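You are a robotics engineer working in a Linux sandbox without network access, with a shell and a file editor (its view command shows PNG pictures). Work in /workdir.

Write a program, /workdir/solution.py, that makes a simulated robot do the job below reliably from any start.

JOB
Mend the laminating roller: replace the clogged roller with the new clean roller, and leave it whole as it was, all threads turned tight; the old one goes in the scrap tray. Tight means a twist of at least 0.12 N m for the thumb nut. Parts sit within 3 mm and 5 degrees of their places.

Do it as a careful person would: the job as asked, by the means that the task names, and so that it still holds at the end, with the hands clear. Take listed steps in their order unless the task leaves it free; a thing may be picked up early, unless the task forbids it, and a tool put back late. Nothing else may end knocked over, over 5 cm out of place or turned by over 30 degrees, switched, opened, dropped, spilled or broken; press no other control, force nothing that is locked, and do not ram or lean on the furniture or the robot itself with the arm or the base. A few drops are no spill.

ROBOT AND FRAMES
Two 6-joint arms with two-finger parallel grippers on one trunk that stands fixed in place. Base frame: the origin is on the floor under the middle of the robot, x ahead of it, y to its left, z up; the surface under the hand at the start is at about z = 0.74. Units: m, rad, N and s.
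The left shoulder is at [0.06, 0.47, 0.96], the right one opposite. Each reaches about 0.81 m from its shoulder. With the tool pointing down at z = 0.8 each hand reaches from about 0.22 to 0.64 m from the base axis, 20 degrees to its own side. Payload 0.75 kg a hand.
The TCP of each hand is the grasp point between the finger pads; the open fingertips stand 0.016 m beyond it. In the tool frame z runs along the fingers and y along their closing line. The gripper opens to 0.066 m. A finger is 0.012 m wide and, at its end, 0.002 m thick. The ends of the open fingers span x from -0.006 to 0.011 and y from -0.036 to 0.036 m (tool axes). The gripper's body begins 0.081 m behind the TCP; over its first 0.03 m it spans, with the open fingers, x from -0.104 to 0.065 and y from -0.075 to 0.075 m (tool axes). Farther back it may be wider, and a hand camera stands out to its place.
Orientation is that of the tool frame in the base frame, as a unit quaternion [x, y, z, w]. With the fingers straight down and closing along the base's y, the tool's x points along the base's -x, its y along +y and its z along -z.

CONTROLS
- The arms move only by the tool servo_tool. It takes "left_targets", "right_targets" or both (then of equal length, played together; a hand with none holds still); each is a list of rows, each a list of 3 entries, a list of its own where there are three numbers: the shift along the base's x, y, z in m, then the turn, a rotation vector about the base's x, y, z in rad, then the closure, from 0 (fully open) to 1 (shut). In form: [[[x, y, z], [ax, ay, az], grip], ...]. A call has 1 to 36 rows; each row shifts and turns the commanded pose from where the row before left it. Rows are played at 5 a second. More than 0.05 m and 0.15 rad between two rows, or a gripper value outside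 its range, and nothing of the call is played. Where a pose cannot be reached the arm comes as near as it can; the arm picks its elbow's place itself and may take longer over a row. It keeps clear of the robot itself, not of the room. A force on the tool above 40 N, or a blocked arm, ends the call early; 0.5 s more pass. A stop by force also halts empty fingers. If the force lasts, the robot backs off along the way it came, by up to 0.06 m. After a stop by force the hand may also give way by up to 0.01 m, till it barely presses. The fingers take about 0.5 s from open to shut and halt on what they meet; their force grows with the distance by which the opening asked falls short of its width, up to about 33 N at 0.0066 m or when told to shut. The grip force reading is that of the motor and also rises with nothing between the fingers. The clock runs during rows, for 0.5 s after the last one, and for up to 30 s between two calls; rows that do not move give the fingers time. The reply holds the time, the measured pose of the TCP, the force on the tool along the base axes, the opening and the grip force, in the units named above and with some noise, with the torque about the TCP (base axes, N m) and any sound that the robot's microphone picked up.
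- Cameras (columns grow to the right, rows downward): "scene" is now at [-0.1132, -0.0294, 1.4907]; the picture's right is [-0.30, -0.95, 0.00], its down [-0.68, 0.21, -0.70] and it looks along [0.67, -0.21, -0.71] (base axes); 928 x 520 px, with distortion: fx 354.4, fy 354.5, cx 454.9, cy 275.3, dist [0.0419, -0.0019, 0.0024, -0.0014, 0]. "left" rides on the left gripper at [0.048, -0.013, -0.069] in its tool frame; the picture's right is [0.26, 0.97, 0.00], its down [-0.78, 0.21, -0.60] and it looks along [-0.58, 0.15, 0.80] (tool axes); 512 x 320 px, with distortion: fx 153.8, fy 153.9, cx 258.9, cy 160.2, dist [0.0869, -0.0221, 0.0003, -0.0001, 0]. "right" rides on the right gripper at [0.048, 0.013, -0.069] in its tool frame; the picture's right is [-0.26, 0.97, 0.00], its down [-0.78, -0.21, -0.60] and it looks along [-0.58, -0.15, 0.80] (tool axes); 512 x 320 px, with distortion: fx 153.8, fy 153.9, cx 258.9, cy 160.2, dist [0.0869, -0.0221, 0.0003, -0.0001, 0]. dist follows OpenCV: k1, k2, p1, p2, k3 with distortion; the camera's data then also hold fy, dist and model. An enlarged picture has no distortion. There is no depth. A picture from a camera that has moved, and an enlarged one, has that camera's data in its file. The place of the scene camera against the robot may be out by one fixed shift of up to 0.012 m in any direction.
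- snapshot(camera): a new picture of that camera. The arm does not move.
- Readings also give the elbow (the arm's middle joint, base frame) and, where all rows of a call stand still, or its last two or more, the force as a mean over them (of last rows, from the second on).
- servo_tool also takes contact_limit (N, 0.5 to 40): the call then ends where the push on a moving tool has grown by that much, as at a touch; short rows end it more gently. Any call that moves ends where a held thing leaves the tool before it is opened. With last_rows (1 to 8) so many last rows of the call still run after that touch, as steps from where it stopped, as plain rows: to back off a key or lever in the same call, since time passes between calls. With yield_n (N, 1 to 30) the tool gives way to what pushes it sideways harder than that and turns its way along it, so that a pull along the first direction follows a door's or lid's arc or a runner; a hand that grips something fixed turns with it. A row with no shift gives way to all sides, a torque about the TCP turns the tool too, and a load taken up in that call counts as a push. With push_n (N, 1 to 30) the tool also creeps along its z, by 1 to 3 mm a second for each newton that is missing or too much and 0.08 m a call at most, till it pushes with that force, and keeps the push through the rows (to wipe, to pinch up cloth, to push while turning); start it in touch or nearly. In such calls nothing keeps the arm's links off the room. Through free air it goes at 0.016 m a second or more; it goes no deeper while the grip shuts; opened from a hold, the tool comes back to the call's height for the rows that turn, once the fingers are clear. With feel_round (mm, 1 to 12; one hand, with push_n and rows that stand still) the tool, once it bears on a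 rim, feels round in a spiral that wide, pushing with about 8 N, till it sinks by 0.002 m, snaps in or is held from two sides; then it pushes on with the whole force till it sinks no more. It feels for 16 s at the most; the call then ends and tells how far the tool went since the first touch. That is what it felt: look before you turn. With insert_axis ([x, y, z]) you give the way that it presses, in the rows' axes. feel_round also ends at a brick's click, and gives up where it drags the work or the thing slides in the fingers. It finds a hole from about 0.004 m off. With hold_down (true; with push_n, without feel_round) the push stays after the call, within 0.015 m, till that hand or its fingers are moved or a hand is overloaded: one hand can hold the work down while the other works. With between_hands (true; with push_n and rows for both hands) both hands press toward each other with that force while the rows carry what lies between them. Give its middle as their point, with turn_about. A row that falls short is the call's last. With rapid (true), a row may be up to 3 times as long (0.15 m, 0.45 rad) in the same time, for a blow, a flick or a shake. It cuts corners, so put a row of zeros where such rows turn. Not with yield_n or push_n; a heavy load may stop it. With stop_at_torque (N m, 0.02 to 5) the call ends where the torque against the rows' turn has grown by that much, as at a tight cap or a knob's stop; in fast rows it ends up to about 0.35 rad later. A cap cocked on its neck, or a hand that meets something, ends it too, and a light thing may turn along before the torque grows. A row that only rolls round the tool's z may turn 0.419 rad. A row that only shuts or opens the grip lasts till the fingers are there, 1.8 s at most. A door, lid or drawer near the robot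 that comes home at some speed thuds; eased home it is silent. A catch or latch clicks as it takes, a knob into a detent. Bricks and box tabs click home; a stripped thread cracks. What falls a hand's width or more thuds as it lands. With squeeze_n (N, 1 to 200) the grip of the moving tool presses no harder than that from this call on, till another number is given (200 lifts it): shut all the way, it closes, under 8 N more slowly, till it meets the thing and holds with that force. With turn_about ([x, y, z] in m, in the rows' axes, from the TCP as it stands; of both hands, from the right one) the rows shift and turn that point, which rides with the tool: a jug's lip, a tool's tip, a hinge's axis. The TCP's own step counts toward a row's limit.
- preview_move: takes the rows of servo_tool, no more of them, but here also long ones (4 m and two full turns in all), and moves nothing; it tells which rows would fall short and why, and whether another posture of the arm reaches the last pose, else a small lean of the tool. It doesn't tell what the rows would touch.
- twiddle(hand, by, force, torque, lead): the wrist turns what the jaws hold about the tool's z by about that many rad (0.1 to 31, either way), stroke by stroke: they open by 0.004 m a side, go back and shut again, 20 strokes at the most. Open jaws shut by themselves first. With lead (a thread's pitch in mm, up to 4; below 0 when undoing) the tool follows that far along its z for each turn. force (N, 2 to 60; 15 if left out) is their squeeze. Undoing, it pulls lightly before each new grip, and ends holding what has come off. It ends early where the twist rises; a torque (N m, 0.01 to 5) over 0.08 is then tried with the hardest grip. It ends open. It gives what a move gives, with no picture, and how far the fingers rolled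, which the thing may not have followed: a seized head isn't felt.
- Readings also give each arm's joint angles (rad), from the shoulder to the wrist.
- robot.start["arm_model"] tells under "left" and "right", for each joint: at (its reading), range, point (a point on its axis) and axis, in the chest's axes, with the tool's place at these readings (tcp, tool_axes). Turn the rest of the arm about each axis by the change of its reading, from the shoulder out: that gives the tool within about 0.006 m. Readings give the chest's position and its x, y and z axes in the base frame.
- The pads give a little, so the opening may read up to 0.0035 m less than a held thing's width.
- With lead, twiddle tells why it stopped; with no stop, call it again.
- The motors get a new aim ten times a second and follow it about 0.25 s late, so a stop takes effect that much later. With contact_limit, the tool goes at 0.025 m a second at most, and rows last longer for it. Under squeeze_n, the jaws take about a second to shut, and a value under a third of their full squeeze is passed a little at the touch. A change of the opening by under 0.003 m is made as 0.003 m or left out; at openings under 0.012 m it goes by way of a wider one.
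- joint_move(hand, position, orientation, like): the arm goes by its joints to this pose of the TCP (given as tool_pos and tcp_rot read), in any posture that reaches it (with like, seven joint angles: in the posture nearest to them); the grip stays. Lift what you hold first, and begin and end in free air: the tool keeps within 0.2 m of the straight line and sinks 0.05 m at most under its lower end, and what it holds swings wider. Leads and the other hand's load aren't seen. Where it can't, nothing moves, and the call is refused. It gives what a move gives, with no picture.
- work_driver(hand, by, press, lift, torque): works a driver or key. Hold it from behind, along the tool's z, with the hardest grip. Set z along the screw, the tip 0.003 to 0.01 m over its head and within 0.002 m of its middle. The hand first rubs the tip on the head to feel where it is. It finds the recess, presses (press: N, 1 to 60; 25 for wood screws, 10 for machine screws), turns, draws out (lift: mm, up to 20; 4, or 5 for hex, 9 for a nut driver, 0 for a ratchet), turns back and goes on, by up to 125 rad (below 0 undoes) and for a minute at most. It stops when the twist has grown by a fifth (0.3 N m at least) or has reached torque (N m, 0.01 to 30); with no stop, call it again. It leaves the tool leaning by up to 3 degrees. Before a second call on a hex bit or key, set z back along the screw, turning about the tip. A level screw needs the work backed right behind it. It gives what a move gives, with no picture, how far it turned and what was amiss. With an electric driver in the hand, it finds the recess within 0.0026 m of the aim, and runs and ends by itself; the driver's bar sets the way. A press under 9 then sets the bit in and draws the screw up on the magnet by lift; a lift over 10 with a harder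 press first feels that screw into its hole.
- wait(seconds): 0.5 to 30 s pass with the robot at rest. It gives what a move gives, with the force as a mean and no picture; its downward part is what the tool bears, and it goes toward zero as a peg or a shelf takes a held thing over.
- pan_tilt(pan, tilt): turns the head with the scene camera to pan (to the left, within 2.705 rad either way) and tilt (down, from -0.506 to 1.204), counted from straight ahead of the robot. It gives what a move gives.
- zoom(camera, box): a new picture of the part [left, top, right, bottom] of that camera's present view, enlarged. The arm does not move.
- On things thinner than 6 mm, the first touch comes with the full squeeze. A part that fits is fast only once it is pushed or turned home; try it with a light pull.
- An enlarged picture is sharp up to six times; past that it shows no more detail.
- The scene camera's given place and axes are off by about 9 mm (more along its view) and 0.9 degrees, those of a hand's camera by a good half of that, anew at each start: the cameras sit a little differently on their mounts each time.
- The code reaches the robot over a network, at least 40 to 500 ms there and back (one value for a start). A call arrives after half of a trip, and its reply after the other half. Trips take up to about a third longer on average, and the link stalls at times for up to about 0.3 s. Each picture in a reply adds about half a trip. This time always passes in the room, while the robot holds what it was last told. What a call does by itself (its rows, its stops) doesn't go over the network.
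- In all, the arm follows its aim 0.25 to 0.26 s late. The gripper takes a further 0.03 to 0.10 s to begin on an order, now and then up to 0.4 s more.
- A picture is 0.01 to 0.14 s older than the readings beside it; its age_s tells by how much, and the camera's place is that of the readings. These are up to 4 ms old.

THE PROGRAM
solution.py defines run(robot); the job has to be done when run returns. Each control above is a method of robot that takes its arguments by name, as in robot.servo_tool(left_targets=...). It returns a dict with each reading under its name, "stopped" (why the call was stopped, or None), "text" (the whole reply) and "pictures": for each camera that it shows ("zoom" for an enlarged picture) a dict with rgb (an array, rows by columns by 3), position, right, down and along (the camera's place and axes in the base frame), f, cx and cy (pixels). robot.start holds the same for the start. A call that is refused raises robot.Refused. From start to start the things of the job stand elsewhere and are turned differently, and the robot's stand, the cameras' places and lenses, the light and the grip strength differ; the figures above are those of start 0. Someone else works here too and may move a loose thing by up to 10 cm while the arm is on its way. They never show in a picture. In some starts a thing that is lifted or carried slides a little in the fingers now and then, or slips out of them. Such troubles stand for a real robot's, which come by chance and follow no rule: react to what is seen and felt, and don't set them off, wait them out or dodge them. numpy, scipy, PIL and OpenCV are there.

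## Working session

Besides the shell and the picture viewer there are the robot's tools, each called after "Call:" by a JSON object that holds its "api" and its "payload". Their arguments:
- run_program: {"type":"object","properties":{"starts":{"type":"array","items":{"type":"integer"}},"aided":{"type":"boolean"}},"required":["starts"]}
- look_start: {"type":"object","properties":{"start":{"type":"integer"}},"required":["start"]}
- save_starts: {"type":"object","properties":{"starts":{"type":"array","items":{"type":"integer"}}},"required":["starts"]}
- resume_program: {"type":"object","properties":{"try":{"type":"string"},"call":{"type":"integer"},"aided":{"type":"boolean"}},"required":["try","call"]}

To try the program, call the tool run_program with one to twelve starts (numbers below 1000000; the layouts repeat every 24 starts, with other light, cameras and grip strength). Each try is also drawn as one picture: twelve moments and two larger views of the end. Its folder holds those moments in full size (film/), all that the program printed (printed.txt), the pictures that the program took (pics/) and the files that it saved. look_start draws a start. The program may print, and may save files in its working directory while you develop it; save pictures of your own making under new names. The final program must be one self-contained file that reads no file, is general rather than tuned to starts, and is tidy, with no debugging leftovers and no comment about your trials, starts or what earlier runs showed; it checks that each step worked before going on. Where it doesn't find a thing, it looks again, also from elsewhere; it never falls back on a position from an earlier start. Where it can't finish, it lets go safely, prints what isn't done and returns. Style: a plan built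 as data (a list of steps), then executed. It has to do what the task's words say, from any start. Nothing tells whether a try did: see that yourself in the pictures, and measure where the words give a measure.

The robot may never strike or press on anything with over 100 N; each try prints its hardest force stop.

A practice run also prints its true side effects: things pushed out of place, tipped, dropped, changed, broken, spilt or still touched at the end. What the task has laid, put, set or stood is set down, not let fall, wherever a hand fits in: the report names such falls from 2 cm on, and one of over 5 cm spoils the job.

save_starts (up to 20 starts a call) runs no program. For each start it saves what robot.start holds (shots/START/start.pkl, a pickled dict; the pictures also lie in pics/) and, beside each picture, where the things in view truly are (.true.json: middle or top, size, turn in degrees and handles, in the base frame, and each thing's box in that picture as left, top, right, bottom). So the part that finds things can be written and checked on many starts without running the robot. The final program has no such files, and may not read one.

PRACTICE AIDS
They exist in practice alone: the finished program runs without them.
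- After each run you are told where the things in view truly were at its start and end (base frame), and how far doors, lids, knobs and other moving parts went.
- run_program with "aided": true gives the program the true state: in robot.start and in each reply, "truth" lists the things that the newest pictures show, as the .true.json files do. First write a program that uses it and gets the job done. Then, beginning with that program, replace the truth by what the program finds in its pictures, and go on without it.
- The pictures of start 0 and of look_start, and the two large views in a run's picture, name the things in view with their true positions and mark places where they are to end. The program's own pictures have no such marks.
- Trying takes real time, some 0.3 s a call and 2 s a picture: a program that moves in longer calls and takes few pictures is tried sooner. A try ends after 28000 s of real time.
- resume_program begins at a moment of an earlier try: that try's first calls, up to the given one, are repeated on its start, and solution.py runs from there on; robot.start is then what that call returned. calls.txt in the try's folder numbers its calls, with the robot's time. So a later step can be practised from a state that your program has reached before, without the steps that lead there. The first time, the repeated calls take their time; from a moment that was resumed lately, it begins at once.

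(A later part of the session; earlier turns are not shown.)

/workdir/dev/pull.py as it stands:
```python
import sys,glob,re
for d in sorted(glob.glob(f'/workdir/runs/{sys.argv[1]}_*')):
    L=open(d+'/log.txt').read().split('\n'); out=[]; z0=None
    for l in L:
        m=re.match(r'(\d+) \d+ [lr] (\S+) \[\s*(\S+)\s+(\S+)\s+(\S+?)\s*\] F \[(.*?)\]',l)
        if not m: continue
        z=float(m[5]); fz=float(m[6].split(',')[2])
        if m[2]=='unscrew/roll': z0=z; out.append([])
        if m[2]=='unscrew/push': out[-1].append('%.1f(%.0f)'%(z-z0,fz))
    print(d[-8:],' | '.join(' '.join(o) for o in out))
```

Call:
{"api": "run_program", "payload": {"starts": [75,77,83,84,85,86,89,93,95,81]}}

```text
start 75: the program ran to its end; ended at 596 s after 443 calls; force stops 0; side effects: none; picture: runs/028_start75/film.png
truly, at the start (base frame, m): clean roller middle [0.493, 0.113, 0.777], turned 11.0 degrees; thumb nut middle [0.425, 0.07, 0.853], turned -90.0 degrees; clogged roller middle [0.425, 0.07, 0.807], turned -90.0 degrees; scrap top [0.328, 0.09, 0.744], turned 96.0 degrees; scrap tray middle [0.328, 0.09, 0.756], turned 96.0 degrees; roller stand middle [0.515, 0.19, 0.755], turned -90.0 degrees; silicone cup middle [0.305, -0.39, 0.77], turned -90.0 degrees; gasket middle [0.465, -0.355, 0.749], turned -90.0 degrees; roller leaflet middle [0.71, 0.073, 0.873], turned -91.0 degrees
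truly, at the end (base frame, m): clean roller middle [0.425, 0.07, 0.807], turned 39.0 degrees; thumb nut middle [0.425, 0.07, 0.853], turned 147.0 degrees; clogged roller middle [0.334, 0.087, 0.781], turned -35.0 degrees; scrap top [0.328, 0.09, 0.744], turned 96.0 degrees; vacuum gauge middle [0.303, -0.535, 0.776], turned -90.0 degrees; silicone cup middle [0.305, -0.39, 0.77], turned -90.0 degrees; rag middle [0.569, 0.699, 0.963], its own corners [[0.403, 0.868, 0.964], [0.401, 0.545, 0.963], [0.724, 0.536, 0.964], [0.726, 0.86, 0.963]], 100% lying open; vacuum pot middle [0.46, -0.56, 0.782], turned -90.0 degrees; top tool chest drawer middle [0.469, 0.75, 0.872], slid to 0.0 (shut 0.0, open 0.375); fittings board middle [0.303, -0.62, 0.749], turned -90.0 degrees; gasket middle [0.465, -0.355, 0.749], turned -90.0 degrees
truly, parts that move: top tool chest drawer slides from 0 (shut) to 375 (open) mm: 0 at the start, 0 to 0 on the way, 0 at the end
  fed clean roller hops 1 foot-tip [ 2.1 -1.4 -6.9]
  fed thumb nut hops 1 foot-tip [-0.6  1.3 -7.3]
DONE calls 443 sim 596 real 672

start 77: the program ran to its end; ended at 750 s after 434 calls; force stops 0; side effects: none; picture: runs/028_start77/film.png
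truly, at the start (base frame, m): clean roller middle [0.539, 0.0, 0.777], turned 158.0 degrees; thumb nut middle [0.425, -0.03, 0.853], turned -90.0 degrees; clogged roller middle [0.425, -0.03, 0.807], turned -90.0 degrees; scrap top [0.35, 0.09, 0.744], turned -90.0 degrees; scrap tray middle [0.35, 0.09, 0.756], turned -90.0 degrees; roller stand middle [0.515, 0.09, 0.755], turned -90.0 degrees; silicone cup middle [0.305, -0.49, 0.77], turned -90.0 degrees
truly, at the end (base frame, m): clean roller middle [0.425, -0.03, 0.807], turned 144.0 degrees; thumb nut middle [0.425, -0.03, 0.853], turned 125.0 degrees; clogged roller middle [0.358, 0.09, 0.781], turned -168.0 degrees; scrap top [0.35, 0.09, 0.744], turned -90.0 degrees; rag middle [0.569, 0.599, 0.963], its own corners [[0.403, 0.768, 0.964], [0.401, 0.445, 0.963], [0.724, 0.436, 0.964], [0.726, 0.76, 0.963]], 100% lying open; top tool chest drawer middle [0.469, 0.65, 0.872], slid to 0.0 (shut 0.0, open 0.375); silicone cup middle [0.305, -0.49, 0.77], turned -90.0 degrees; vacuum gauge middle [0.303, -0.635, 0.776], turned -90.0 degrees; gasket middle [0.465, -0.455, 0.749], turned -90.0 degrees; second tool chest drawer middle [0.469, 0.65, 0.779], slid to 0.0 (shut 0.0, open 0.375); vacuum pot middle [0.46, -0.66, 0.782], turned -90.0 degrees; fittings board middle [0.303, -0.72, 0.749], turned -90.0 degrees
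truly, parts that move: top tool chest drawer slides from 0 (shut) to 375 (open) mm: 0 at the start, 0 to 0 on the way, 0 at the end; second tool chest drawer slides from 0 (shut) to 375 (open) mm: 0 at the start, 0 to 0 on the way, 0 at the end
  fed clean roller hops 1 foot-tip [ 1.4 -0.6 -8.1]
  fed thumb nut hops 1 foot-tip [-1.6 -0.2 -3.5]
DONE calls 434 sim 750 real 794

start 83: the program ran to its end; ended at 608 s after 328 calls; force stops 0; side effects: none; picture: runs/028_start83/film.png
truly, at the start (base frame, m): clean roller middle [0.575, -0.006, 0.777], turned -114.0 degrees; thumb nut middle [0.425, -0.03, 0.853], turned -90.0 degrees; clogged roller middle [0.425, -0.03, 0.807], turned -90.0 degrees; scrap top [0.35, 0.09, 0.744], turned -90.0 degrees; scrap tray middle [0.35, 0.09, 0.756], turned -90.0 degrees; roller stand middle [0.515, 0.09, 0.755], turned -90.0 degrees; silicone cup middle [0.305, -0.49, 0.77], turned -90.0 degrees; roller leaflet middle [0.723, -0.033, 0.873], turned -90.0 degrees; gasket middle [0.465, -0.455, 0.749], turned -90.0 degrees
truly, at the end (base frame, m): clean roller middle [0.425, -0.03, 0.807], turned -149.0 degrees; thumb nut middle [0.409, 0.002, 0.747], turned -129.0 degrees; clogged roller middle [0.355, 0.093, 0.781], turned -168.0 degrees; scrap top [0.349, 0.091, 0.744], turned -89.0 degrees; rag middle [0.569, 0.599, 0.963], its own corners [[0.404, 0.768, 0.964], [0.401, 0.445, 0.963], [0.724, 0.436, 0.964], [0.727, 0.76, 0.963]], 100% lying open; top tool chest drawer middle [0.469, 0.65, 0.872], slid to 0.0 (shut 0.0, open 0.375); silicone cup middle [0.305, -0.49, 0.77], turned -90.0 degrees; vacuum gauge middle [0.303, -0.635, 0.776], turned -90.0 degrees; gasket middle [0.465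, -0.455, 0.749], turned -90.0 degrees; second tool chest drawer middle [0.469, 0.65, 0.779], slid to 0.0 (shut 0.0, open 0.375); vacuum pot middle [0.46, -0.66, 0.782], turned -90.0 degrees; fittings board middle [0.303, -0.72, 0.749], turned -90.0 degrees
truly, parts that move: top tool chest drawer slides from 0 (shut) to 375 (open) mm: 0 at the start, 0 to 0 on the way, 0 at the end; second tool chest drawer slides from 0 (shut) to 375 (open) mm: 0 at the start, 0 to 0 on the way, 0 at the end
  fed clean roller hops 2 foot-tip [ 0.  -0.7 -7.2]
  fed thumb nut hops 1 foot-tip [-0.5  0.2 -3.6]
TROUBLE in screw_nut_on call 278 : the fingers missed the nut
TROUBLE in screw_nut_on call 289 : the nut does not show on the axle
TROUBLE in screw_nut_on call 300 : the nut does not show on the axle
TROUBLE in screw_nut_on call 311 : the nut does not show on the axle
TROUBLE in screw_nut_on call 322 : the nut does not show on the axle
NOT DONE screw the thumb nut on and tighten it

start 84: the program ran to its end; ended at 869 s after 514 calls; force stops 0; side effects: none; picture: runs/028_start84/film.png
truly, at the start (base frame, m): clean roller middle [0.506, 0.054, 0.777], turned 70.0 degrees; thumb nut middle [0.425, 0.07, 0.853], turned -90.0 degrees; clogged roller middle [0.425, 0.07, 0.807], turned -90.0 degrees; scrap top [0.35, 0.19, 0.744], turned -90.0 degrees; scrap tray middle [0.35, 0.19, 0.756], turned -90.0 degrees; roller stand middle [0.515, 0.19, 0.755], turned -90.0 degrees; roller leaflet middle [0.671, -0.002, 0.873], turned -90.0 degrees; silicone cup middle [0.305, -0.39, 0.77], turned -90.0 degrees; gasket middle [0.465, -0.355, 0.749], turned -90.0 degrees
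truly, at the end (base frame, m): clean roller middle [0.425, 0.07, 0.807], turned 111.0 degrees; thumb nut middle [0.425, 0.07, 0.853], turned 56.0 degrees; clogged roller middle [0.366, 0.191, 0.781], turned 12.0 degrees; scrap top [0.35, 0.19, 0.744], turned -90.0 degrees; vacuum gauge middle [0.303, -0.535, 0.776], turned -90.0 degrees; silicone cup middle [0.305, -0.39, 0.77], turned -90.0 degrees; rag middle [0.569, 0.699, 0.963], its own corners [[0.403, 0.868, 0.964], [0.401, 0.545, 0.963], [0.724, 0.536, 0.964], [0.726, 0.86, 0.963]], 100% lying open; vacuum pot middle [0.46, -0.56, 0.782], turned -90.0 degrees; top tool chest drawer middle [0.469, 0.75, 0.872], slid to 0.0 (shut 0.0, open 0.375); fittings board middle [0.303, -0.62, 0.749], turned -90.0 degrees; gasket middle [0.465, -0.355, 0.749], turned -90.0 degrees
truly, parts that move: top tool chest drawer slides from 0 (shut) to 375 (open) mm: 0 at the start, 0 to 0 on the way, 0 at the end
  fed clean roller hops 4 foot-tip [-0.7  0.1 -6.8]
  fed thumb nut hops 5 foot-tip [ 0.2  2.3 -4.4]
DONE calls 514 sim 868 real 940

start 85: the program ran to its end; ended at 968 s after 603 calls; force stops 0; side effects: lr nut is still touched; picture: runs/028_start85/film.png
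truly, at the start (base frame, m): clean roller middle [0.541, 0.012, 0.777], turned 169.0 degrees; thumb nut middle [0.425, -0.03, 0.853], turned -90.0 degrees; clogged roller middle [0.425, -0.03, 0.807], turned -90.0 degrees; scrap top [0.35, 0.09, 0.744], turned -90.0 degrees; scrap tray middle [0.35, 0.09, 0.756], turned -90.0 degrees; roller stand middle [0.515, 0.09, 0.755], turned -90.0 degrees; gasket middle [0.465, -0.455, 0.749], turned -90.0 degrees; silicone cup middle [0.305, -0.49, 0.77], turned -90.0 degrees; roller leaflet middle [0.714, -0.068, 0.873], turned -92.0 degrees
truly, at the end (base frame, m): clean roller middle [0.425, -0.03, 0.807], turned 163.0 degrees; thumb nut middle [0.425, -0.028, 0.934], turned 121.0 degrees; clogged roller middle [0.35, 0.085, 0.781], turned -46.0 degrees; scrap top [0.35, 0.09, 0.744], turned -90.0 degrees; scrap tray middle [0.35, 0.09, 0.756], turned -90.0 degrees; roller stand middle [0.515, 0.09, 0.755], turned -90.0 degrees; roller leaflet middle [0.714, -0.068, 0.873], turned -92.0 degrees; rag middle [0.569, 0.599, 0.963], its own corners [[0.404, 0.768, 0.964], [0.401, 0.445, 0.963], [0.724, 0.436, 0.964], [0.727, 0.76, 0.963]], 100% lying open; top tool chest drawer middle [0.469, 0.65, 0.872], slid to 0.0 (shut 0.0, open 0.375); second tool chest drawer middle [0.469, 0.65, 0.779], slid to 0.0 (shut 0.0, open 0.375)
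truly, parts that move: top tool chest drawer slides from 0 (shut) to 375 (open) mm: 0 at the start, 0 to 0 on the way, 0 at the end; second tool chest drawer slides from 0 (shut) to 375 (open) mm: 0 at the start, 0 to 0 on the way, 0 at the end
TROUBLE in measure_thread call 15 : the hand's camera does not show the nut
TROUBLE in measure_thread call 23 : the hand's camera does not show the nut
  fed clean roller hops 1 foot-tip [ 0.5 -1.1 -8.2]
TROUBLE in screw_nut_on call 460 : stopped in row 3 (right hand): the arm was blocked; the commanded pose is now the measured one
TROUBLE in screw_nut_on call 584 : the thumb nut has turned in the fingers
TROUBLE in screw_nut_on call 586 : the right hand cannot set the thumb nut down there
TROUBLE in screw_nut_on call 589 : the right hand cannot set the thumb nut down there
TROUBLE in screw_nut_on call 591 : the right hand cannot set the thumb nut down there
TROUBLE in give_up call 593 : the right hand cannot set the thumb nut down there
TROUBLE in give_up call 595 : the right hand cannot set the thumb nut down there
TROUBLE in give_up call 597 : the right hand cannot set the thumb nut down there
TROUBLE in give_up call 599 : the right hand cannot set the thumb nut down there
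TROUBLE in give_up call 601 : the right hand cannot set the thumb nut down there
NOT DONE screw the thumb nut on and tighten it

start 86: the program ran to its end; ended at 630 s after 446 calls; force stops 0; side effects: none; picture: runs/028_start86/film.png
truly, at the start (base frame, m): clean roller middle [0.516, 0.091, 0.777], turned 88.0 degrees; thumb nut middle [0.425, 0.07, 0.853], turned -90.0 degrees; clogged roller middle [0.425, 0.07, 0.807], turned -90.0 degrees; scrap top [0.35, 0.19, 0.744], turned -90.0 degrees; scrap tray middle [0.35, 0.19, 0.756], turned -90.0 degrees; roller leaflet middle [0.712, -0.03, 0.873], turned -93.0 degrees; roller stand middle [0.515, 0.19, 0.755], turned -90.0 degrees; gasket middle [0.465, -0.355, 0.749], turned -90.0 degrees; silicone cup middle [0.305, -0.39, 0.77], turned -90.0 degrees
truly, at the end (base frame, m): clean roller middle [0.425, 0.07, 0.807], turned 121.0 degrees; thumb nut middle [0.425, 0.07, 0.853], turned 114.0 degrees; clogged roller middle [0.348, 0.184, 0.781], turned -1.0 degrees; scrap top [0.351, 0.19, 0.744], turned -90.0 degrees; vacuum gauge middle [0.303, -0.535, 0.776], turned -90.0 degrees; silicone cup middle [0.305, -0.39, 0.77], turned -90.0 degrees; rag middle [0.569, 0.699, 0.963], its own corners [[0.404, 0.868, 0.964], [0.401, 0.545, 0.963], [0.724, 0.536, 0.964], [0.727, 0.86, 0.963]], 100% lying open; vacuum pot middle [0.46, -0.56, 0.782], turned -90.0 degrees; top tool chest drawer middle [0.469, 0.75, 0.872], slid to 0.0 (shut 0.0, open 0.375); fittings board middle [0.303, -0.62, 0.749], turned -90.0 degrees; gasket middle [0.465, -0.355, 0.749], turned -90.0 degrees
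truly, parts that move: top tool chest drawer slides from 0 (shut) to 375 (open) mm: 0 at the start, 0 to 0 on the way, 0 at the end
  fed clean roller hops 1 foot-tip [ 0.6 -0.7 -8.8]
  fed thumb nut hops 2 foot-tip [-0.5  1.3 -3.5]
DONE calls 446 sim 630 real 753

start 89: the program ran to its end; ended at 295 s after 134 calls; force stops 0; side effects: none; picture: runs/028_start89/film.png
truly, at the start (base frame, m): clean roller middle [0.305, -0.056, 0.777], turned -62.0 degrees; thumb nut middle [0.425, 0.02, 0.853], turned -90.0 degrees; clogged roller middle [0.425, 0.02, 0.807], turned -90.0 degrees; scrap top [0.35, 0.14, 0.744], turned -90.0 degrees; scrap tray middle [0.35, 0.14, 0.756], turned -90.0 degrees; roller stand middle [0.515, 0.14, 0.755], turned -90.0 degrees; silicone cup middle [0.305, -0.44, 0.77], turned -90.0 degrees; gasket middle [0.465, -0.405, 0.749], turned -90.0 degrees; roller leaflet middle [0.701, 0.026, 0.873], turned -92.0 degrees
truly, at the end (base frame, m): clean roller middle [0.305, -0.056, 0.777], turned -62.0 degrees; thumb nut middle [0.42, 0.062, 0.747], turned -175.0 degrees; clogged roller middle [0.425, 0.02, 0.807], turned -90.0 degrees; scrap top [0.348, 0.143, 0.744], turned -89.0 degrees; rag middle [0.569, 0.649, 0.963], its own corners [[0.403, 0.818, 0.964], [0.401, 0.495, 0.963], [0.724, 0.486, 0.964], [0.726, 0.81, 0.963]], 100% lying open; vacuum gauge middle [0.303, -0.585, 0.776], turned -90.0 degrees; silicone cup middle [0.305, -0.44, 0.77], turned -90.0 degrees; top tool chest drawer middle [0.469, 0.7, 0.872], slid to 0.0 (shut 0.0, open 0.375); gasket middle [0.465, -0.405, 0.749], turned -90.0 degrees; vacuum pot middle [0.46, -0.61, 0.782], turned -90.0 degrees; fittings board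 middle [0.303, -0.67, 0.749], turned -90.0 degrees; second tool chest drawer middle [0.469, 0.7, 0.779], slid to 0.0 (shut 0.0, open 0.375)
truly, parts that move: top tool chest drawer slides from 0 (shut) to 375 (open) mm: 0 at the start, 0 to 0 on the way, 0 at the end; second tool chest drawer slides from 0 (shut) to 375 (open) mm: 0 at the start, 0 to 0 on the way, 0 at the end
TROUBLE in take_nut_off call 93 : stopped in row 5 (left hand): the held thing left the tool; the commanded pose is now the measured one
TROUBLE in take_nut_off call 102 : the nut does not show on the axle
TROUBLE in take_nut_off call 111 : the nut does not show on the axle
TROUBLE in take_nut_off call 120 : the nut does not show on the axle
TROUBLE in take_nut_off call 129 : the nut does not show on the axle
NOT DONE unscrew the thumb nut and lay it aside

start 93: the program ran to its end; ended at 552 s after 309 calls; force stops 0; side effects: none; picture: runs/028_start93/film.png
truly, at the start (base frame, m): clean roller middle [0.516, 0.1, 0.777], turned 91.0 degrees; thumb nut middle [0.425, 0.07, 0.853], turned -90.0 degrees; clogged roller middle [0.425, 0.07, 0.807], turned -90.0 degrees; scrap top [0.35, 0.19, 0.744], turned -90.0 degrees; scrap tray middle [0.35, 0.19, 0.756], turned -90.0 degrees; roller stand middle [0.515, 0.19, 0.755], turned -90.0 degrees; silicone cup middle [0.305, -0.39, 0.77], turned -90.0 degrees; gasket middle [0.465, -0.355, 0.749], turned -90.0 degrees; roller leaflet middle [0.708, -0.022, 0.873], turned -95.0 degrees
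truly, at the end (base frame, m): clean roller middle [0.425, 0.07, 0.807], turned 100.0 degrees; thumb nut middle [0.499, 0.074, 0.752], turned 33.0 degrees; clogged roller middle [0.359, 0.183, 0.781], turned 25.0 degrees; scrap top [0.351, 0.19, 0.744], turned -90.0 degrees; vacuum gauge middle [0.303, -0.535, 0.776], turned -90.0 degrees; silicone cup middle [0.305, -0.39, 0.77], turned -90.0 degrees; rag middle [0.569, 0.699, 0.963], its own corners [[0.403, 0.868, 0.964], [0.401, 0.545, 0.963], [0.724, 0.536, 0.964], [0.726, 0.86, 0.963]], 100% lying open; vacuum pot middle [0.46, -0.56, 0.782], turned -90.0 degrees; top tool chest drawer middle [0.469, 0.75, 0.872], slid to 0.0 (shut 0.0, open 0.375); fittings board middle [0.303, -0.62, 0.749], turned -90.0 degrees; gasket middle [0.465, -0.355, 0.749], turned -90.0 degrees
truly, parts that move: top tool chest drawer slides from 0 (shut) to 375 (open) mm: 0 at the start, 0 to 0 on the way, 0 at the end
  fed clean roller hops 2 foot-tip [ 1.1 -0.5 -7.3]
  fed thumb nut hops 1 foot-tip [-0.4  0.7 -3.5]
TROUBLE in screw_nut_on call 267 : the fingers missed the nut
TROUBLE in screw_nut_on call 277 : the nut does not show on the axle
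TROUBLE in screw_nut_on call 286 : the nut does not show on the axle
TROUBLE in screw_nut_on call 295 : the nut does not show on the axle
TROUBLE in screw_nut_on call 304 : the nut does not show on the axle
NOT DONE screw the thumb nut on and tighten it

start 95: the program ran to its end; ended at 689 s after 468 calls; force stops 0; side effects: none; picture: runs/028_start95/film.png
truly, at the start (base frame, m): clean roller middle [0.452, 0.106, 0.777], turned -157.0 degrees; thumb nut middle [0.425, -0.03, 0.853], turned -90.0 degrees; clogged roller middle [0.425, -0.03, 0.807], turned -90.0 degrees; scrap top [0.35, 0.09, 0.744], turned -90.0 degrees; top tool chest drawer middle [0.469, 0.65, 0.872], slid to 0.0 (shut 0.0, open 0.375); rag middle [0.569, 0.599, 0.963], its own corners [[0.404, 0.768, 0.964], [0.401, 0.445, 0.963], [0.724, 0.436, 0.964], [0.727, 0.76, 0.963]], 100% lying open; second tool chest drawer middle [0.469, 0.65, 0.779], slid to 0.0 (shut 0.0, open 0.375); scrap tray middle [0.35, 0.09, 0.756], turned -90.0 degrees; third tool chest drawer middle [0.469, 0.65, 0.685], slid to 0.0 (shut 0.0, open 0.375)
truly, at the end (base frame, m): clean roller middle [0.425, -0.03, 0.807], turned -71.0 degrees; thumb nut middle [0.425, -0.03, 0.853], turned 120.0 degrees; clogged roller middle [0.365, 0.084, 0.781], turned -47.0 degrees; scrap top [0.35, 0.09, 0.744], turned -90.0 degrees; rag middle [0.569, 0.599, 0.963], its own corners [[0.404, 0.768, 0.964], [0.401, 0.445, 0.963], [0.724, 0.436, 0.964], [0.727, 0.76, 0.963]], 100% lying open; top tool chest drawer middle [0.469, 0.65, 0.872], slid to 0.0 (shut 0.0, open 0.375); silicone cup middle [0.305, -0.49, 0.77], turned -90.0 degrees; vacuum gauge middle [0.303, -0.635, 0.776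], turned -90.0 degrees; gasket middle [0.465, -0.455, 0.749], turned -90.0 degrees; second tool chest drawer middle [0.469, 0.65, 0.779], slid to 0.0 (shut 0.0, open 0.375); vacuum pot middle [0.46, -0.66, 0.782], turned -90.0 degrees
truly, parts that move: top tool chest drawer slides from 0 (shut) to 375 (open) mm: 0 at the start, 0 to 0 on the way, 0 at the end; second tool chest drawer slides from 0 (shut) to 375 (open) mm: 0 at the start, 0 to 0 on the way, 0 at the end; third tool chest drawer slides from 0 (shut) to 375 (open) mm: 0 at the start, 0 to 0 on the way, 0 at the end
  fed clean roller hops 4 foot-tip [ 0.1 -0.4 -4.8]
  fed thumb nut hops 3 foot-tip [-1.4 -0.3 -3.5]
DONE calls 468 sim 689 real 782

start 81: the program ran to its end; ended at 853 s after 525 calls; force stops 0; side effects: none; picture: runs/028_start81/film.png
truly, at the start (base frame, m): clean roller middle [0.568, 0.041, 0.752], turned 31.0 degrees; thumb nut middle [0.425, -0.03, 0.853], turned -90.0 degrees; clogged roller middle [0.425, -0.03, 0.807], turned -90.0 degrees; scrap top [0.394, 0.074, 0.744], turned -171.0 degrees; scrap tray middle [0.394, 0.074, 0.756], turned -171.0 degrees; roller stand middle [0.525, 0.108, 0.755], turned -67.0 degrees; gasket middle [0.465, -0.455, 0.749], turned -90.0 degrees; silicone cup middle [0.305, -0.49, 0.77], turned -90.0 degrees; roller leaflet middle [0.708, -0.038, 0.873], turned -85.0 degrees
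truly, at the end (base frame, m): clean roller middle [0.425, -0.03, 0.807], turned 121.0 degrees; thumb nut middle [0.425, -0.03, 0.853], turned 153.0 degrees; clogged roller middle [0.406, 0.068, 0.781], turned -126.0 degrees; scrap top [0.394, 0.074, 0.744], turned -171.0 degrees; rag middle [0.569, 0.599, 0.963], its own corners [[0.404, 0.768, 0.964], [0.401, 0.445, 0.963], [0.724, 0.436, 0.964], [0.727, 0.76, 0.963]], 100% lying open; top tool chest drawer middle [0.469, 0.65, 0.872], slid to 0.0 (shut 0.0, open 0.375); silicone cup middle [0.305, -0.49, 0.77], turned -90.0 degrees; vacuum gauge middle [0.303, -0.635, 0.776], turned -90.0 degrees; gasket middle [0.465, -0.455, 0.749], turned -90.0 degrees; second tool chest drawer middle [0.469, 0.65, 0.779], slid to 0.0 (shut 0.0, open 0.375); vacuum pot middle [0.46, -0.66, 0.782], turned -90.0 degrees
truly, parts that move: top tool chest drawer slides from 0 (shut) to 375 (open) mm: 0 at the start, 0 to 0 on the way, 0 at the end; second tool chest drawer slides from 0 (shut) to 375 (open) mm: 0 at the start, 0 to 0 on the way, 0 at the end
  fed clean roller hops 7 foot-tip [-2.7  2.4 -9.5]
  fed thumb nut hops 2 foot-tip [-1.1 -0.4 -4.6]
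DONE calls 525 sim 853 real 971
```

```bash
cd /workdir; for s in 83 93; do echo == $s; n=$(grep -n "TROUBLE" runs/028_start$s/log.txt | head -1 | cut -d: -f1); sed -n "$((n-38)),$((n+2))p" runs/028_start$s/log.txt | cut -c1-170; done
```

```text
== 83
246 417 r grip/settle [272.2 -23.8 761.4] F [-1.1, -1.7, -0.8] Mz 0.04 w 0.0473  
247 419 r grip/jaws [272.7 -22.6 761.4] F [0.7, 1.8, -0.4] Mz 0.03 w 0.0223  
  < grip right thumb nut tilt 0.00 score 1.44 q [63.1 43.4 82.5  4.6 53.4 -7.1] offset [0.  0.  2.4]
248 421 r pick/move [272.5 -23.9 809.3] F [-0.7, -0.7, -0.6] Mz 0.04 w 0.0223  
  fit 34 ('brass',) off [ 0.7 -0.2  1.6] top [ 3.5 -0.2  5.6] axis [ -2.   -0.2 -57.3] foot [ 4.  -0.1 19.6] agree 0.95
250 424 r travel/move [272.4 -23.4 929.9] F [0.3, 1.4, -0.4] Mz 0.0 w 0.0223  
251 431 r travel/move [424.3 -33.6 928.4] F [1.8, 1.2, -0.7] Mz -0.04 w 0.0223  
252 433 r travel/move [420.2 -32.2 901.4] F [-2.8, -2.6, -1.6] Mz 0.0 w 0.0223  
  fit 35 ('brass',) off [-0.2 -0.1  0.3] top [ 3.3 -0.3  5.9] axis [ -1.7  -0.3 -57.3] foot [ 3.7 -0.2 19.9] agree 1.00
254 436 r feed/move [424.7 -34.2 880. ] F [5.7, 7.4, 0.0] Mz 0.05 w 0.0223  
255 437 r feed/settle [422.6 -32.9 885.4] F [5.8, 6.0, -0.6] Mz 0.06 w 0.0223  
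> feel_down
256 438 r feel_down/nudge [422.7 -33.1 883. ] F [6.5, 7.5, -0.4] Mz 0.09 w 0.0223  
257 439 r feel_down/nudge [422.4 -33.2 880.8] F [4.7, 5.2, -0.3] Mz 0.03 w 0.0223  
258 440 r feel_down/nudge [422.9 -32.8 879.5] F [6.7, 7.2, 0.3] Mz 0.04 w 0.0223  
259 441 r feel_down/nudge [423.2 -32.1 879.3] F [5.4, 6.2, -0.2] Mz 0.04 w 0.0223  
260 442 r feel_down/nudge [422.5 -32.5 877.8] F [3.4, 3.3, 0.3] Mz 0.04 w 0.0223  
  < feel_down aim [422.5 -32.7 881. ] touch None end [-0.   0.2 -3.2]
  fit 36 ('brass',) off [-0.2 -0.   0.4] top [ 3.1 -0.3  6.3] axis [ -1.2  -0.2 -57.3] foot [ 3.4 -0.2 20.3] agree 0.98
##   fed thumb nut hops 1 foot-tip [-0.5  0.2 -3.6]
262 444 r screw_nut_on/push [422.3 -32.5 877.5] F [3.7, 4.2, 3.4] Mz -0.01 w 0.0223  
263 446 r drive_nut/roll [421.7 -29.8 878.6] F [-3.0, -1.6, 0.3] Mz 0.03 w 0.0223  
264 447 r drive_nut/roll [422.  -29.9 879.1] F [2.7, 2.7, 1.4] Mz 0.03 w 0.0223  
265 448 r drive_nut/roll [420.8 -31.2 880.7] F [-5.0, -7.1, -1.0] Mz 0.05 w 0.0223  
266 450 r drive_nut/roll [422.  -30.  878.9] F [4.6, 4.1, 4.1] Mz 0.1 w 0.0223  
267 451 r screw_nut_on/jaws [421.1 -30.4 875.9] F [0.0, -0.5, -0.2] Mz 0.07 w 0.0363  
268 453 r screw_nut_on/push [420.  -32.  877.2] F [-2.9, -2.7, -2.9] Mz 0.04 w 0.0363  
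269 454 r regrip_nut/jaws [420.1 -31.9 877.5] F [-2.0, -3.5, -1.6] Mz 0.04 w 0.0363  
270 458 r regrip_nut/roll [421.1 -30.5 882.1] F [-1.6, -1.6, -0.9] Mz -0.06 w 0.0363  
> sight
  fit 37 ('brass',) off None top None axis None foot None agree 0.00
272 460 r regrip_nut/settle [423.  -31.  874.7] F [-0.8, -0.1, 0.2] Mz 0.04 w 0.0363  
273 461 r regrip_nut/settle [423.1 -31.4 876.4] F [-2.1, -2.3, 0.5] Mz 0.09 w 0.0363  
274 462 r regrip_nut/settle [424.9 -31.5 878.9] F [-1.9, -2.6, 0.0] Mz 0.07 w 0.0363  
275 463 r regrip_nut/settle [425.  -30.7 875.9] F [2.4, 2.4, 0.4] Mz 0.06 w 0.0363  
276 464 r regrip_nut/settle [423.4 -32.4 875. ] F [-2.7, -3.1, -0.5] Mz 0.08 w 0.0363  
277 466 r regrip_nut/settle [424.  -30.8 874.2] F [3.5, 4.6, 0.9] Mz 0.07 w 0.0363  
278 467 r regrip_nut/jaws [424.2 -31.5 874.4] F [1.6, 1.3, 2.6] Mz 0.0 w 0.0041  
## TROUBLE in screw_nut_on call 278 : the fingers missed the nut
279 469 r let_go/jaws [424.2 -31.6 874.3] F [2.7, 2.7, 0.5] Mz 0.01 w 0.048  
280 471 r let_go/move [424.2 -31.9 927.9] F [-6.7, -6.8, -1.2] Mz -0.02 w 0.048  
== 93
> sight
  fit 33 ('brass',) off [-1.   0.3  1. ] top [ 2.  -1.2 10.3] axis [  0.2   2.4 -57.3] foot [ 1.9 -1.8 24.2] agree 0.80
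  < sight [272.5 -11.5 756.3] lean [ 2.4 -0.7  0. ]
238 393 l grip/settle [273.5 -13.5 762.4] F [-1.8, 2.3, -0.6] Mz 0.06 w 0.0473  
239 394 l grip/settle [274.5 -14.8 760.7] F [1.7, -4.1, -1.2] Mz 0.06 w 0.0473  
240 396 l grip/jaws [274.4 -14.7 760.5] F [1.0, -1.5, -0.1] Mz 0.02 w 0.0227  
  < grip left thumb nut tilt 0.00 score 1.44 q [-65.2  50.1  69.2  -3.   60.9   3.7] offset [3.1 0.7 2.3]
241 398 l pick/move [273.2 -11.3 807.1] F [1.2, -0.2, -1.4] Mz -0.05 w 0.0227  
  fit 34 ('brass',) off [0.5 0.1 0.5] top [3.3 0.1 4.5] axis [ -1.2  -0.  -57.3] foot [ 3.6  0.1 18.5] agree 0.94
243 401 l travel/move [273.4 -13.6 929.8] F [2.3, -6.2, -0.2] Mz 0.0 w 0.0227  
244 409 l travel/move [423.4  78.7 930.9] F [-4.5, 5.4, -1.1] Mz -0.06 w 0.0227  
245 410 l travel/move [423.8  78.7 931.4] F [-0.4, 0.6, -1.8] Mz 0.0 w 0.0227  
246 412 l travel/move [425.8  74.8 901.4] F [1.0, -1.9, -0.7] Mz 0.02 w 0.0227  
  fit 35 ('brass',) off [-1.3  0.1  1.5] top [2.1 0.2 6. ] axis [ -0.6  -0.4 -57.3] foot [ 2.2  0.3 20. ] agree 0.84
248 414 l feed/move [425.2  76.1 884.3] F [0.4, -0.3, -0.8] Mz 0.01 w 0.0227  
> feel_down
249 415 l feel_down/nudge [425.2  76.1 884.4] F [-1.7, 1.2, -1.2] Mz -0.03 w 0.0227  
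250 416 l feel_down/nudge [426.2  74.8 882.1] F [2.9, -4.1, 0.9] Mz -0.02 w 0.0227  
251 417 l feel_down/nudge [425.4  75.8 878.7] F [3.5, -3.5, 0.7] Mz 0.02 w 0.0227  
252 418 l feel_down/nudge [424.7  76.3 876.6] F [1.1, -0.9, 0.9] Mz 0.0 w 0.0227  
  < feel_down aim [425.   75.5 880.1] touch None end [-0.3  0.8 -3.5]
  fit 36 ('brass',) off [-0.  0.  0.] top [2.  0.2 6. ] axis [ -0.6  -0.7 -57.3] foot [ 2.2  0.4 20. ] agree 0.86
##   fed thumb nut hops 1 foot-tip [-0.4  0.7 -3.5]
254 420 l screw_nut_on/push [424.8  76.3 876.5] F [2.1, -1.4, 4.5] Mz -0.04 w 0.0227  
255 421 l drive_nut/roll [427.5  76.6 875.3] F [2.4, -1.0, -0.4] Mz 0.06 w 0.0227  
256 422 l drive_nut/roll [427.1  75.8 877.6] F [1.9, -1.2, 2.1] Mz 0.04 w 0.0227  
257 424 l drive_nut/roll [425.8  74.5 877.2] F [3.0, -3.5, 5.1] Mz 0.04 w 0.0227  
258 425 l drive_nut/roll [425.9  73.6 877.4] F [1.7, -1.5, 4.4] Mz 0.04 w 0.0227  
259 427 l screw_nut_on/jaws [425.4  74.  877.1] F [0.3, 1.1, 0.6] Mz 0.02 w 0.0367  
260 428 l screw_nut_on/push [424.3  75.4 877.1] F [0.0, 0.6, -0.3] Mz -0.02 w 0.0367  
261 430 l regrip_nut/jaws [424.3  75.4 877.1] F [0.4, 0.6, -0.8] Mz -0.04 w 0.0367  
262 433 l regrip_nut/roll [424.5  74.2 876.5] F [3.6, -3.6, 0.7] Mz -0.1 w 0.0367  
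> sight
  fit 37 ('brass',) off None top None axis None foot None agree 0.00
264 434 l regrip_nut/settle [423.8  76.1 875.2] F [1.0, -1.2, 0.3] Mz 0.06 w 0.0367  
265 436 l regrip_nut/settle [423.4  75.6 873.7] F [-0.9, -1.0, -1.1] Mz 0.05 w 0.0367  
266 437 l regrip_nut/settle [423.9  75.3 874.1] F [1.0, -0.5, -0.1] Mz 0.05 w 0.0367  
267 438 l regrip_nut/jaws [424.8  75.7 874.7] F [-1.3, 0.8, 0.8] Mz -0.02 w 0.0  
## TROUBLE in screw_nut_on call 267 : the fingers missed the nut
268 440 l let_go/jaws [424.3  75.2 874.9] F [0.7, -1.1, -0.3] Mz 0.04 w 0.0476  
269 442 l let_go/move [424.2  77.  922.7] F [-1.7, 2.1, -1.7] Mz -0.01 w 0.0476  
```

```bash
cd /workdir; for s in 89; do echo == $s; n=$(grep -n "TROUBLE" runs/028_start$s/log.txt | head -1 | cut -d: -f1); sed -n "$((n-26)),$((n+2))p" runs/028_start$s/log.txt | cut -c1-190; done; python dev/pull.py 028
```

```text
== 89
  < sight [421.   11.4 867.4] lean [-0.1  3.   0. ]
73 134 l regrip_nut/settle [420.1  11.7 868.2] F [6.3, -8.2, 0.1] Mz 0.03 w 0.0363  
74 135 l regrip_nut/settle [419.4  13.4 872.9] F [-1.9, 1.6, -1.5] Mz 0.05 w 0.0363  
75 136 l regrip_nut/settle [420.9  11.4 871.5] F [5.4, -8.2, -0.6] Mz 0.02 w 0.0363  
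76 138 l regrip_nut/jaws [420.5  11.4 871.3] F [-1.2, -0.1, 0.1] Mz 0.03 w 0.0224  
77 142 l unscrew/roll [420.2  11.  872. ] F [0.2, 0.0, -0.4] Mz -0.04 w 0.0222  
78 143 l unscrew/push [420.2  11.7 873.4] F [-2.1, 2.9, -19.9] Mz -0.1 w 0.0222  
79 145 l unscrew/push [420.6  11.3 873.2] F [5.2, -7.6, 1.9] Mz -0.08 w 0.0222  
80 147 l regrip_nut/jaws [421.   10.9 872.2] F [6.0, -7.4, 1.0] Mz -0.01 w 0.0363  
81 150 l regrip_nut/roll [421.   11.9 871.8] F [0.2, -1.1, -1.0] Mz 0.05 w 0.0363  
> sight
  fit 11 ('brass',) off [ 0.1 -0.  -0.4] top [0.3 0.4 4. ] axis [  0.4  -0.4 -57.3] foot [ 0.3  0.5 18. ] agree 0.68
  < sight [421.2  11.4 867.8] lean [-0.1  3.   0. ]
83 153 l regrip_nut/jaws [420.7  11.1 872. ] F [1.7, -2.4, -0.2] Mz 0.03 w 0.0222  
84 156 l unscrew/roll [420.7  10.9 873. ] F [3.1, -4.4, 0.4] Mz -0.05 w 0.0222  
85 158 l unscrew/push [420.   11.6 874.1] F [-1.7, 4.0, -16.8] Mz -0.08 w 0.0222  
86 160 l unscrew/push [420.5  11.3 873.8] F [4.4, -7.6, 1.6] Mz -0.05 w 0.0222  
87 162 l regrip_nut/jaws [420.8  10.7 872.9] F [5.8, -7.2, -0.1] Mz -0.02 w 0.0363  
88 165 l regrip_nut/roll [420.3  11.5 873.4] F [0.2, 0.3, -1.4] Mz 0.02 w 0.0363  
> sight
  fit 12 ('brass',) off [ 0.5  0.2 -0.5] top [ 1.3 -0.   5.1] axis [  0.3  -0.1 -57.3] foot [ 1.3 -0.  19.1] agree 0.65
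  < sight [421.6  11.1 868.3] lean [-0.1  3.   0. ]
90 167 l regrip_nut/jaws [419.9  11.6 873.7] F [-1.2, 1.7, -0.2] Mz 0.03 w 0.0224  
91 171 l unscrew/roll [420.6  12.2 875.6] F [-3.0, 3.9, -1.5] Mz -0.03 w 0.0224  
92 173 l unscrew/push [420.3  12.7 887.6] F [-2.7, 4.1, -0.8] Mz -0.02 w 0.0224  
93 175 l unscrew/push [421.6  10.8 906.8] F [4.3, -4.5, 1.4] Mz -0.05 w 0.0 stopped in row 5 (left hand): the held thing left the tool; the commanded pose is now the measured one ['heard: th
## TROUBLE in take_nut_off call 93 : stopped in row 5 (left hand): the held thing left the tool; the commanded pose is now the measured one
94 177 l let_go/jaws [421.6  10.7 906.6] F [2.3, -4.2, -0.6] Mz 0.0 w 0.0471  
95 179 l let_go/move [423.2   8.4 984.6] F [2.6, -2.5, 1.2] Mz 0.02 w 0.0471  
_start75 0.3(-18) 0.2(-0) | 0.6(-15) 0.4(0) | 0.2(-15) 0.0(2) | 1.0(-16) 0.8(4) | 0.5(-16) 0.3(0) | 0.8(-16) 0.6(0) | 0.5(-18) 0.3(1) | 5.0(-3) 16.8(-2)
_start77 0.5(-14) 0.4(4) | 0.4(-14) 0.2(2) | 0.9(-16) 0.8(0) | 0.4(-16) 0.1(2) | 0.3(-15) 0.1(3) | 0.4(-18) 0.2(1) | 0.4(-15) 0.2(2) | 10.3(-3) 30.3(-3)
_start81 0.4(-16) 0.2(2) | 0.4(-15) 0.3(4) | 0.8(-14) 0.6(2) | 0.5(-16) 0.3(4) | 1.2(-15) 1.0(2) | 1.0(-15) 0.8(2) | 0.5(-16) 0.3(0) | 5.4(-2) 22.7(-2)
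_start83 0.2(-13) 0.0(6) | 1.2(-15) 1.0(3) | 0.3(-14) 0.1(5) | 0.5(-15) 0.3(2) | 0.2(-15) 0.0(3) | 0.4(-17) 0.2(0) | 1.9(-17) 1.6(4) | 11.3(-2) 27.1(-1)
_start84 0.3(-18) 0.0(5) | 0.3(-16) 0.1(2) | 0.4(-17) 0.2(3) | 0.4(-14) 0.1(5) | 1.2(-15) 1.0(4) | 1.4(-16) 1.2(1) | 0.8(-16) 0.6(3) | 5.5(-3) 18.1(-2)
_start85 0.2(-15) 0.0(4) | 0.2(-15) 0.2(5) | 0.2(-12) -0.1(2) | 0.3(-14) 0.0(5) | 0.7(-17) 0.4(2) | 0.9(-13) 0.5(-0) | 0.1(-16) 0.0(4) | 7.8(-1) 21.7(-2)
_start86 0.0(-15) -0.2(2) | 0.2(-16) 0.1(3) | 0.2(-15) 0.1(0) | 1.0(-16) 0.8(-0) | 1.0(-18) 0.8(0) | 0.4(-17) 0.2(2) | 0.6(-19) 0.4(0) | 9.4(-2) 19.0(-3)
_start89 0.4(-16) 0.1(3) | 0.2(-11) 0.0(4) | 0.3(-14) 0.1(4) | 1.2(-12) 0.9(3) | 1.0(-16) 0.7(2) | 1.4(-20) 1.2(2) | 1.1(-17) 0.8(2) | 12.0(-1) 31.2(1)
_start93 0.4(-17) 0.2(3) | 0.7(-17) 0.5(2) | 0.5(-18) 0.3(2) | 0.7(-17) 0.5(1) | 0.5(-17) 0.3(2) | 1.0(-16) 0.8(2) | 1.3(-18) 1.1(-1) | 5.1(-3) 18.2(-3)
_start95 0.5(-15) 0.3(3) | 0.3(-15) 0.1(0) | 0.2(-11) 0.0(2) | 0.3(-10) 0.1(2) | 0.2(-11) 0.1(1) | 1.3(-19) 1.1(2) | 0.1(-9) -0.1(2) | 13.1(-1) 26.9(-2)
```

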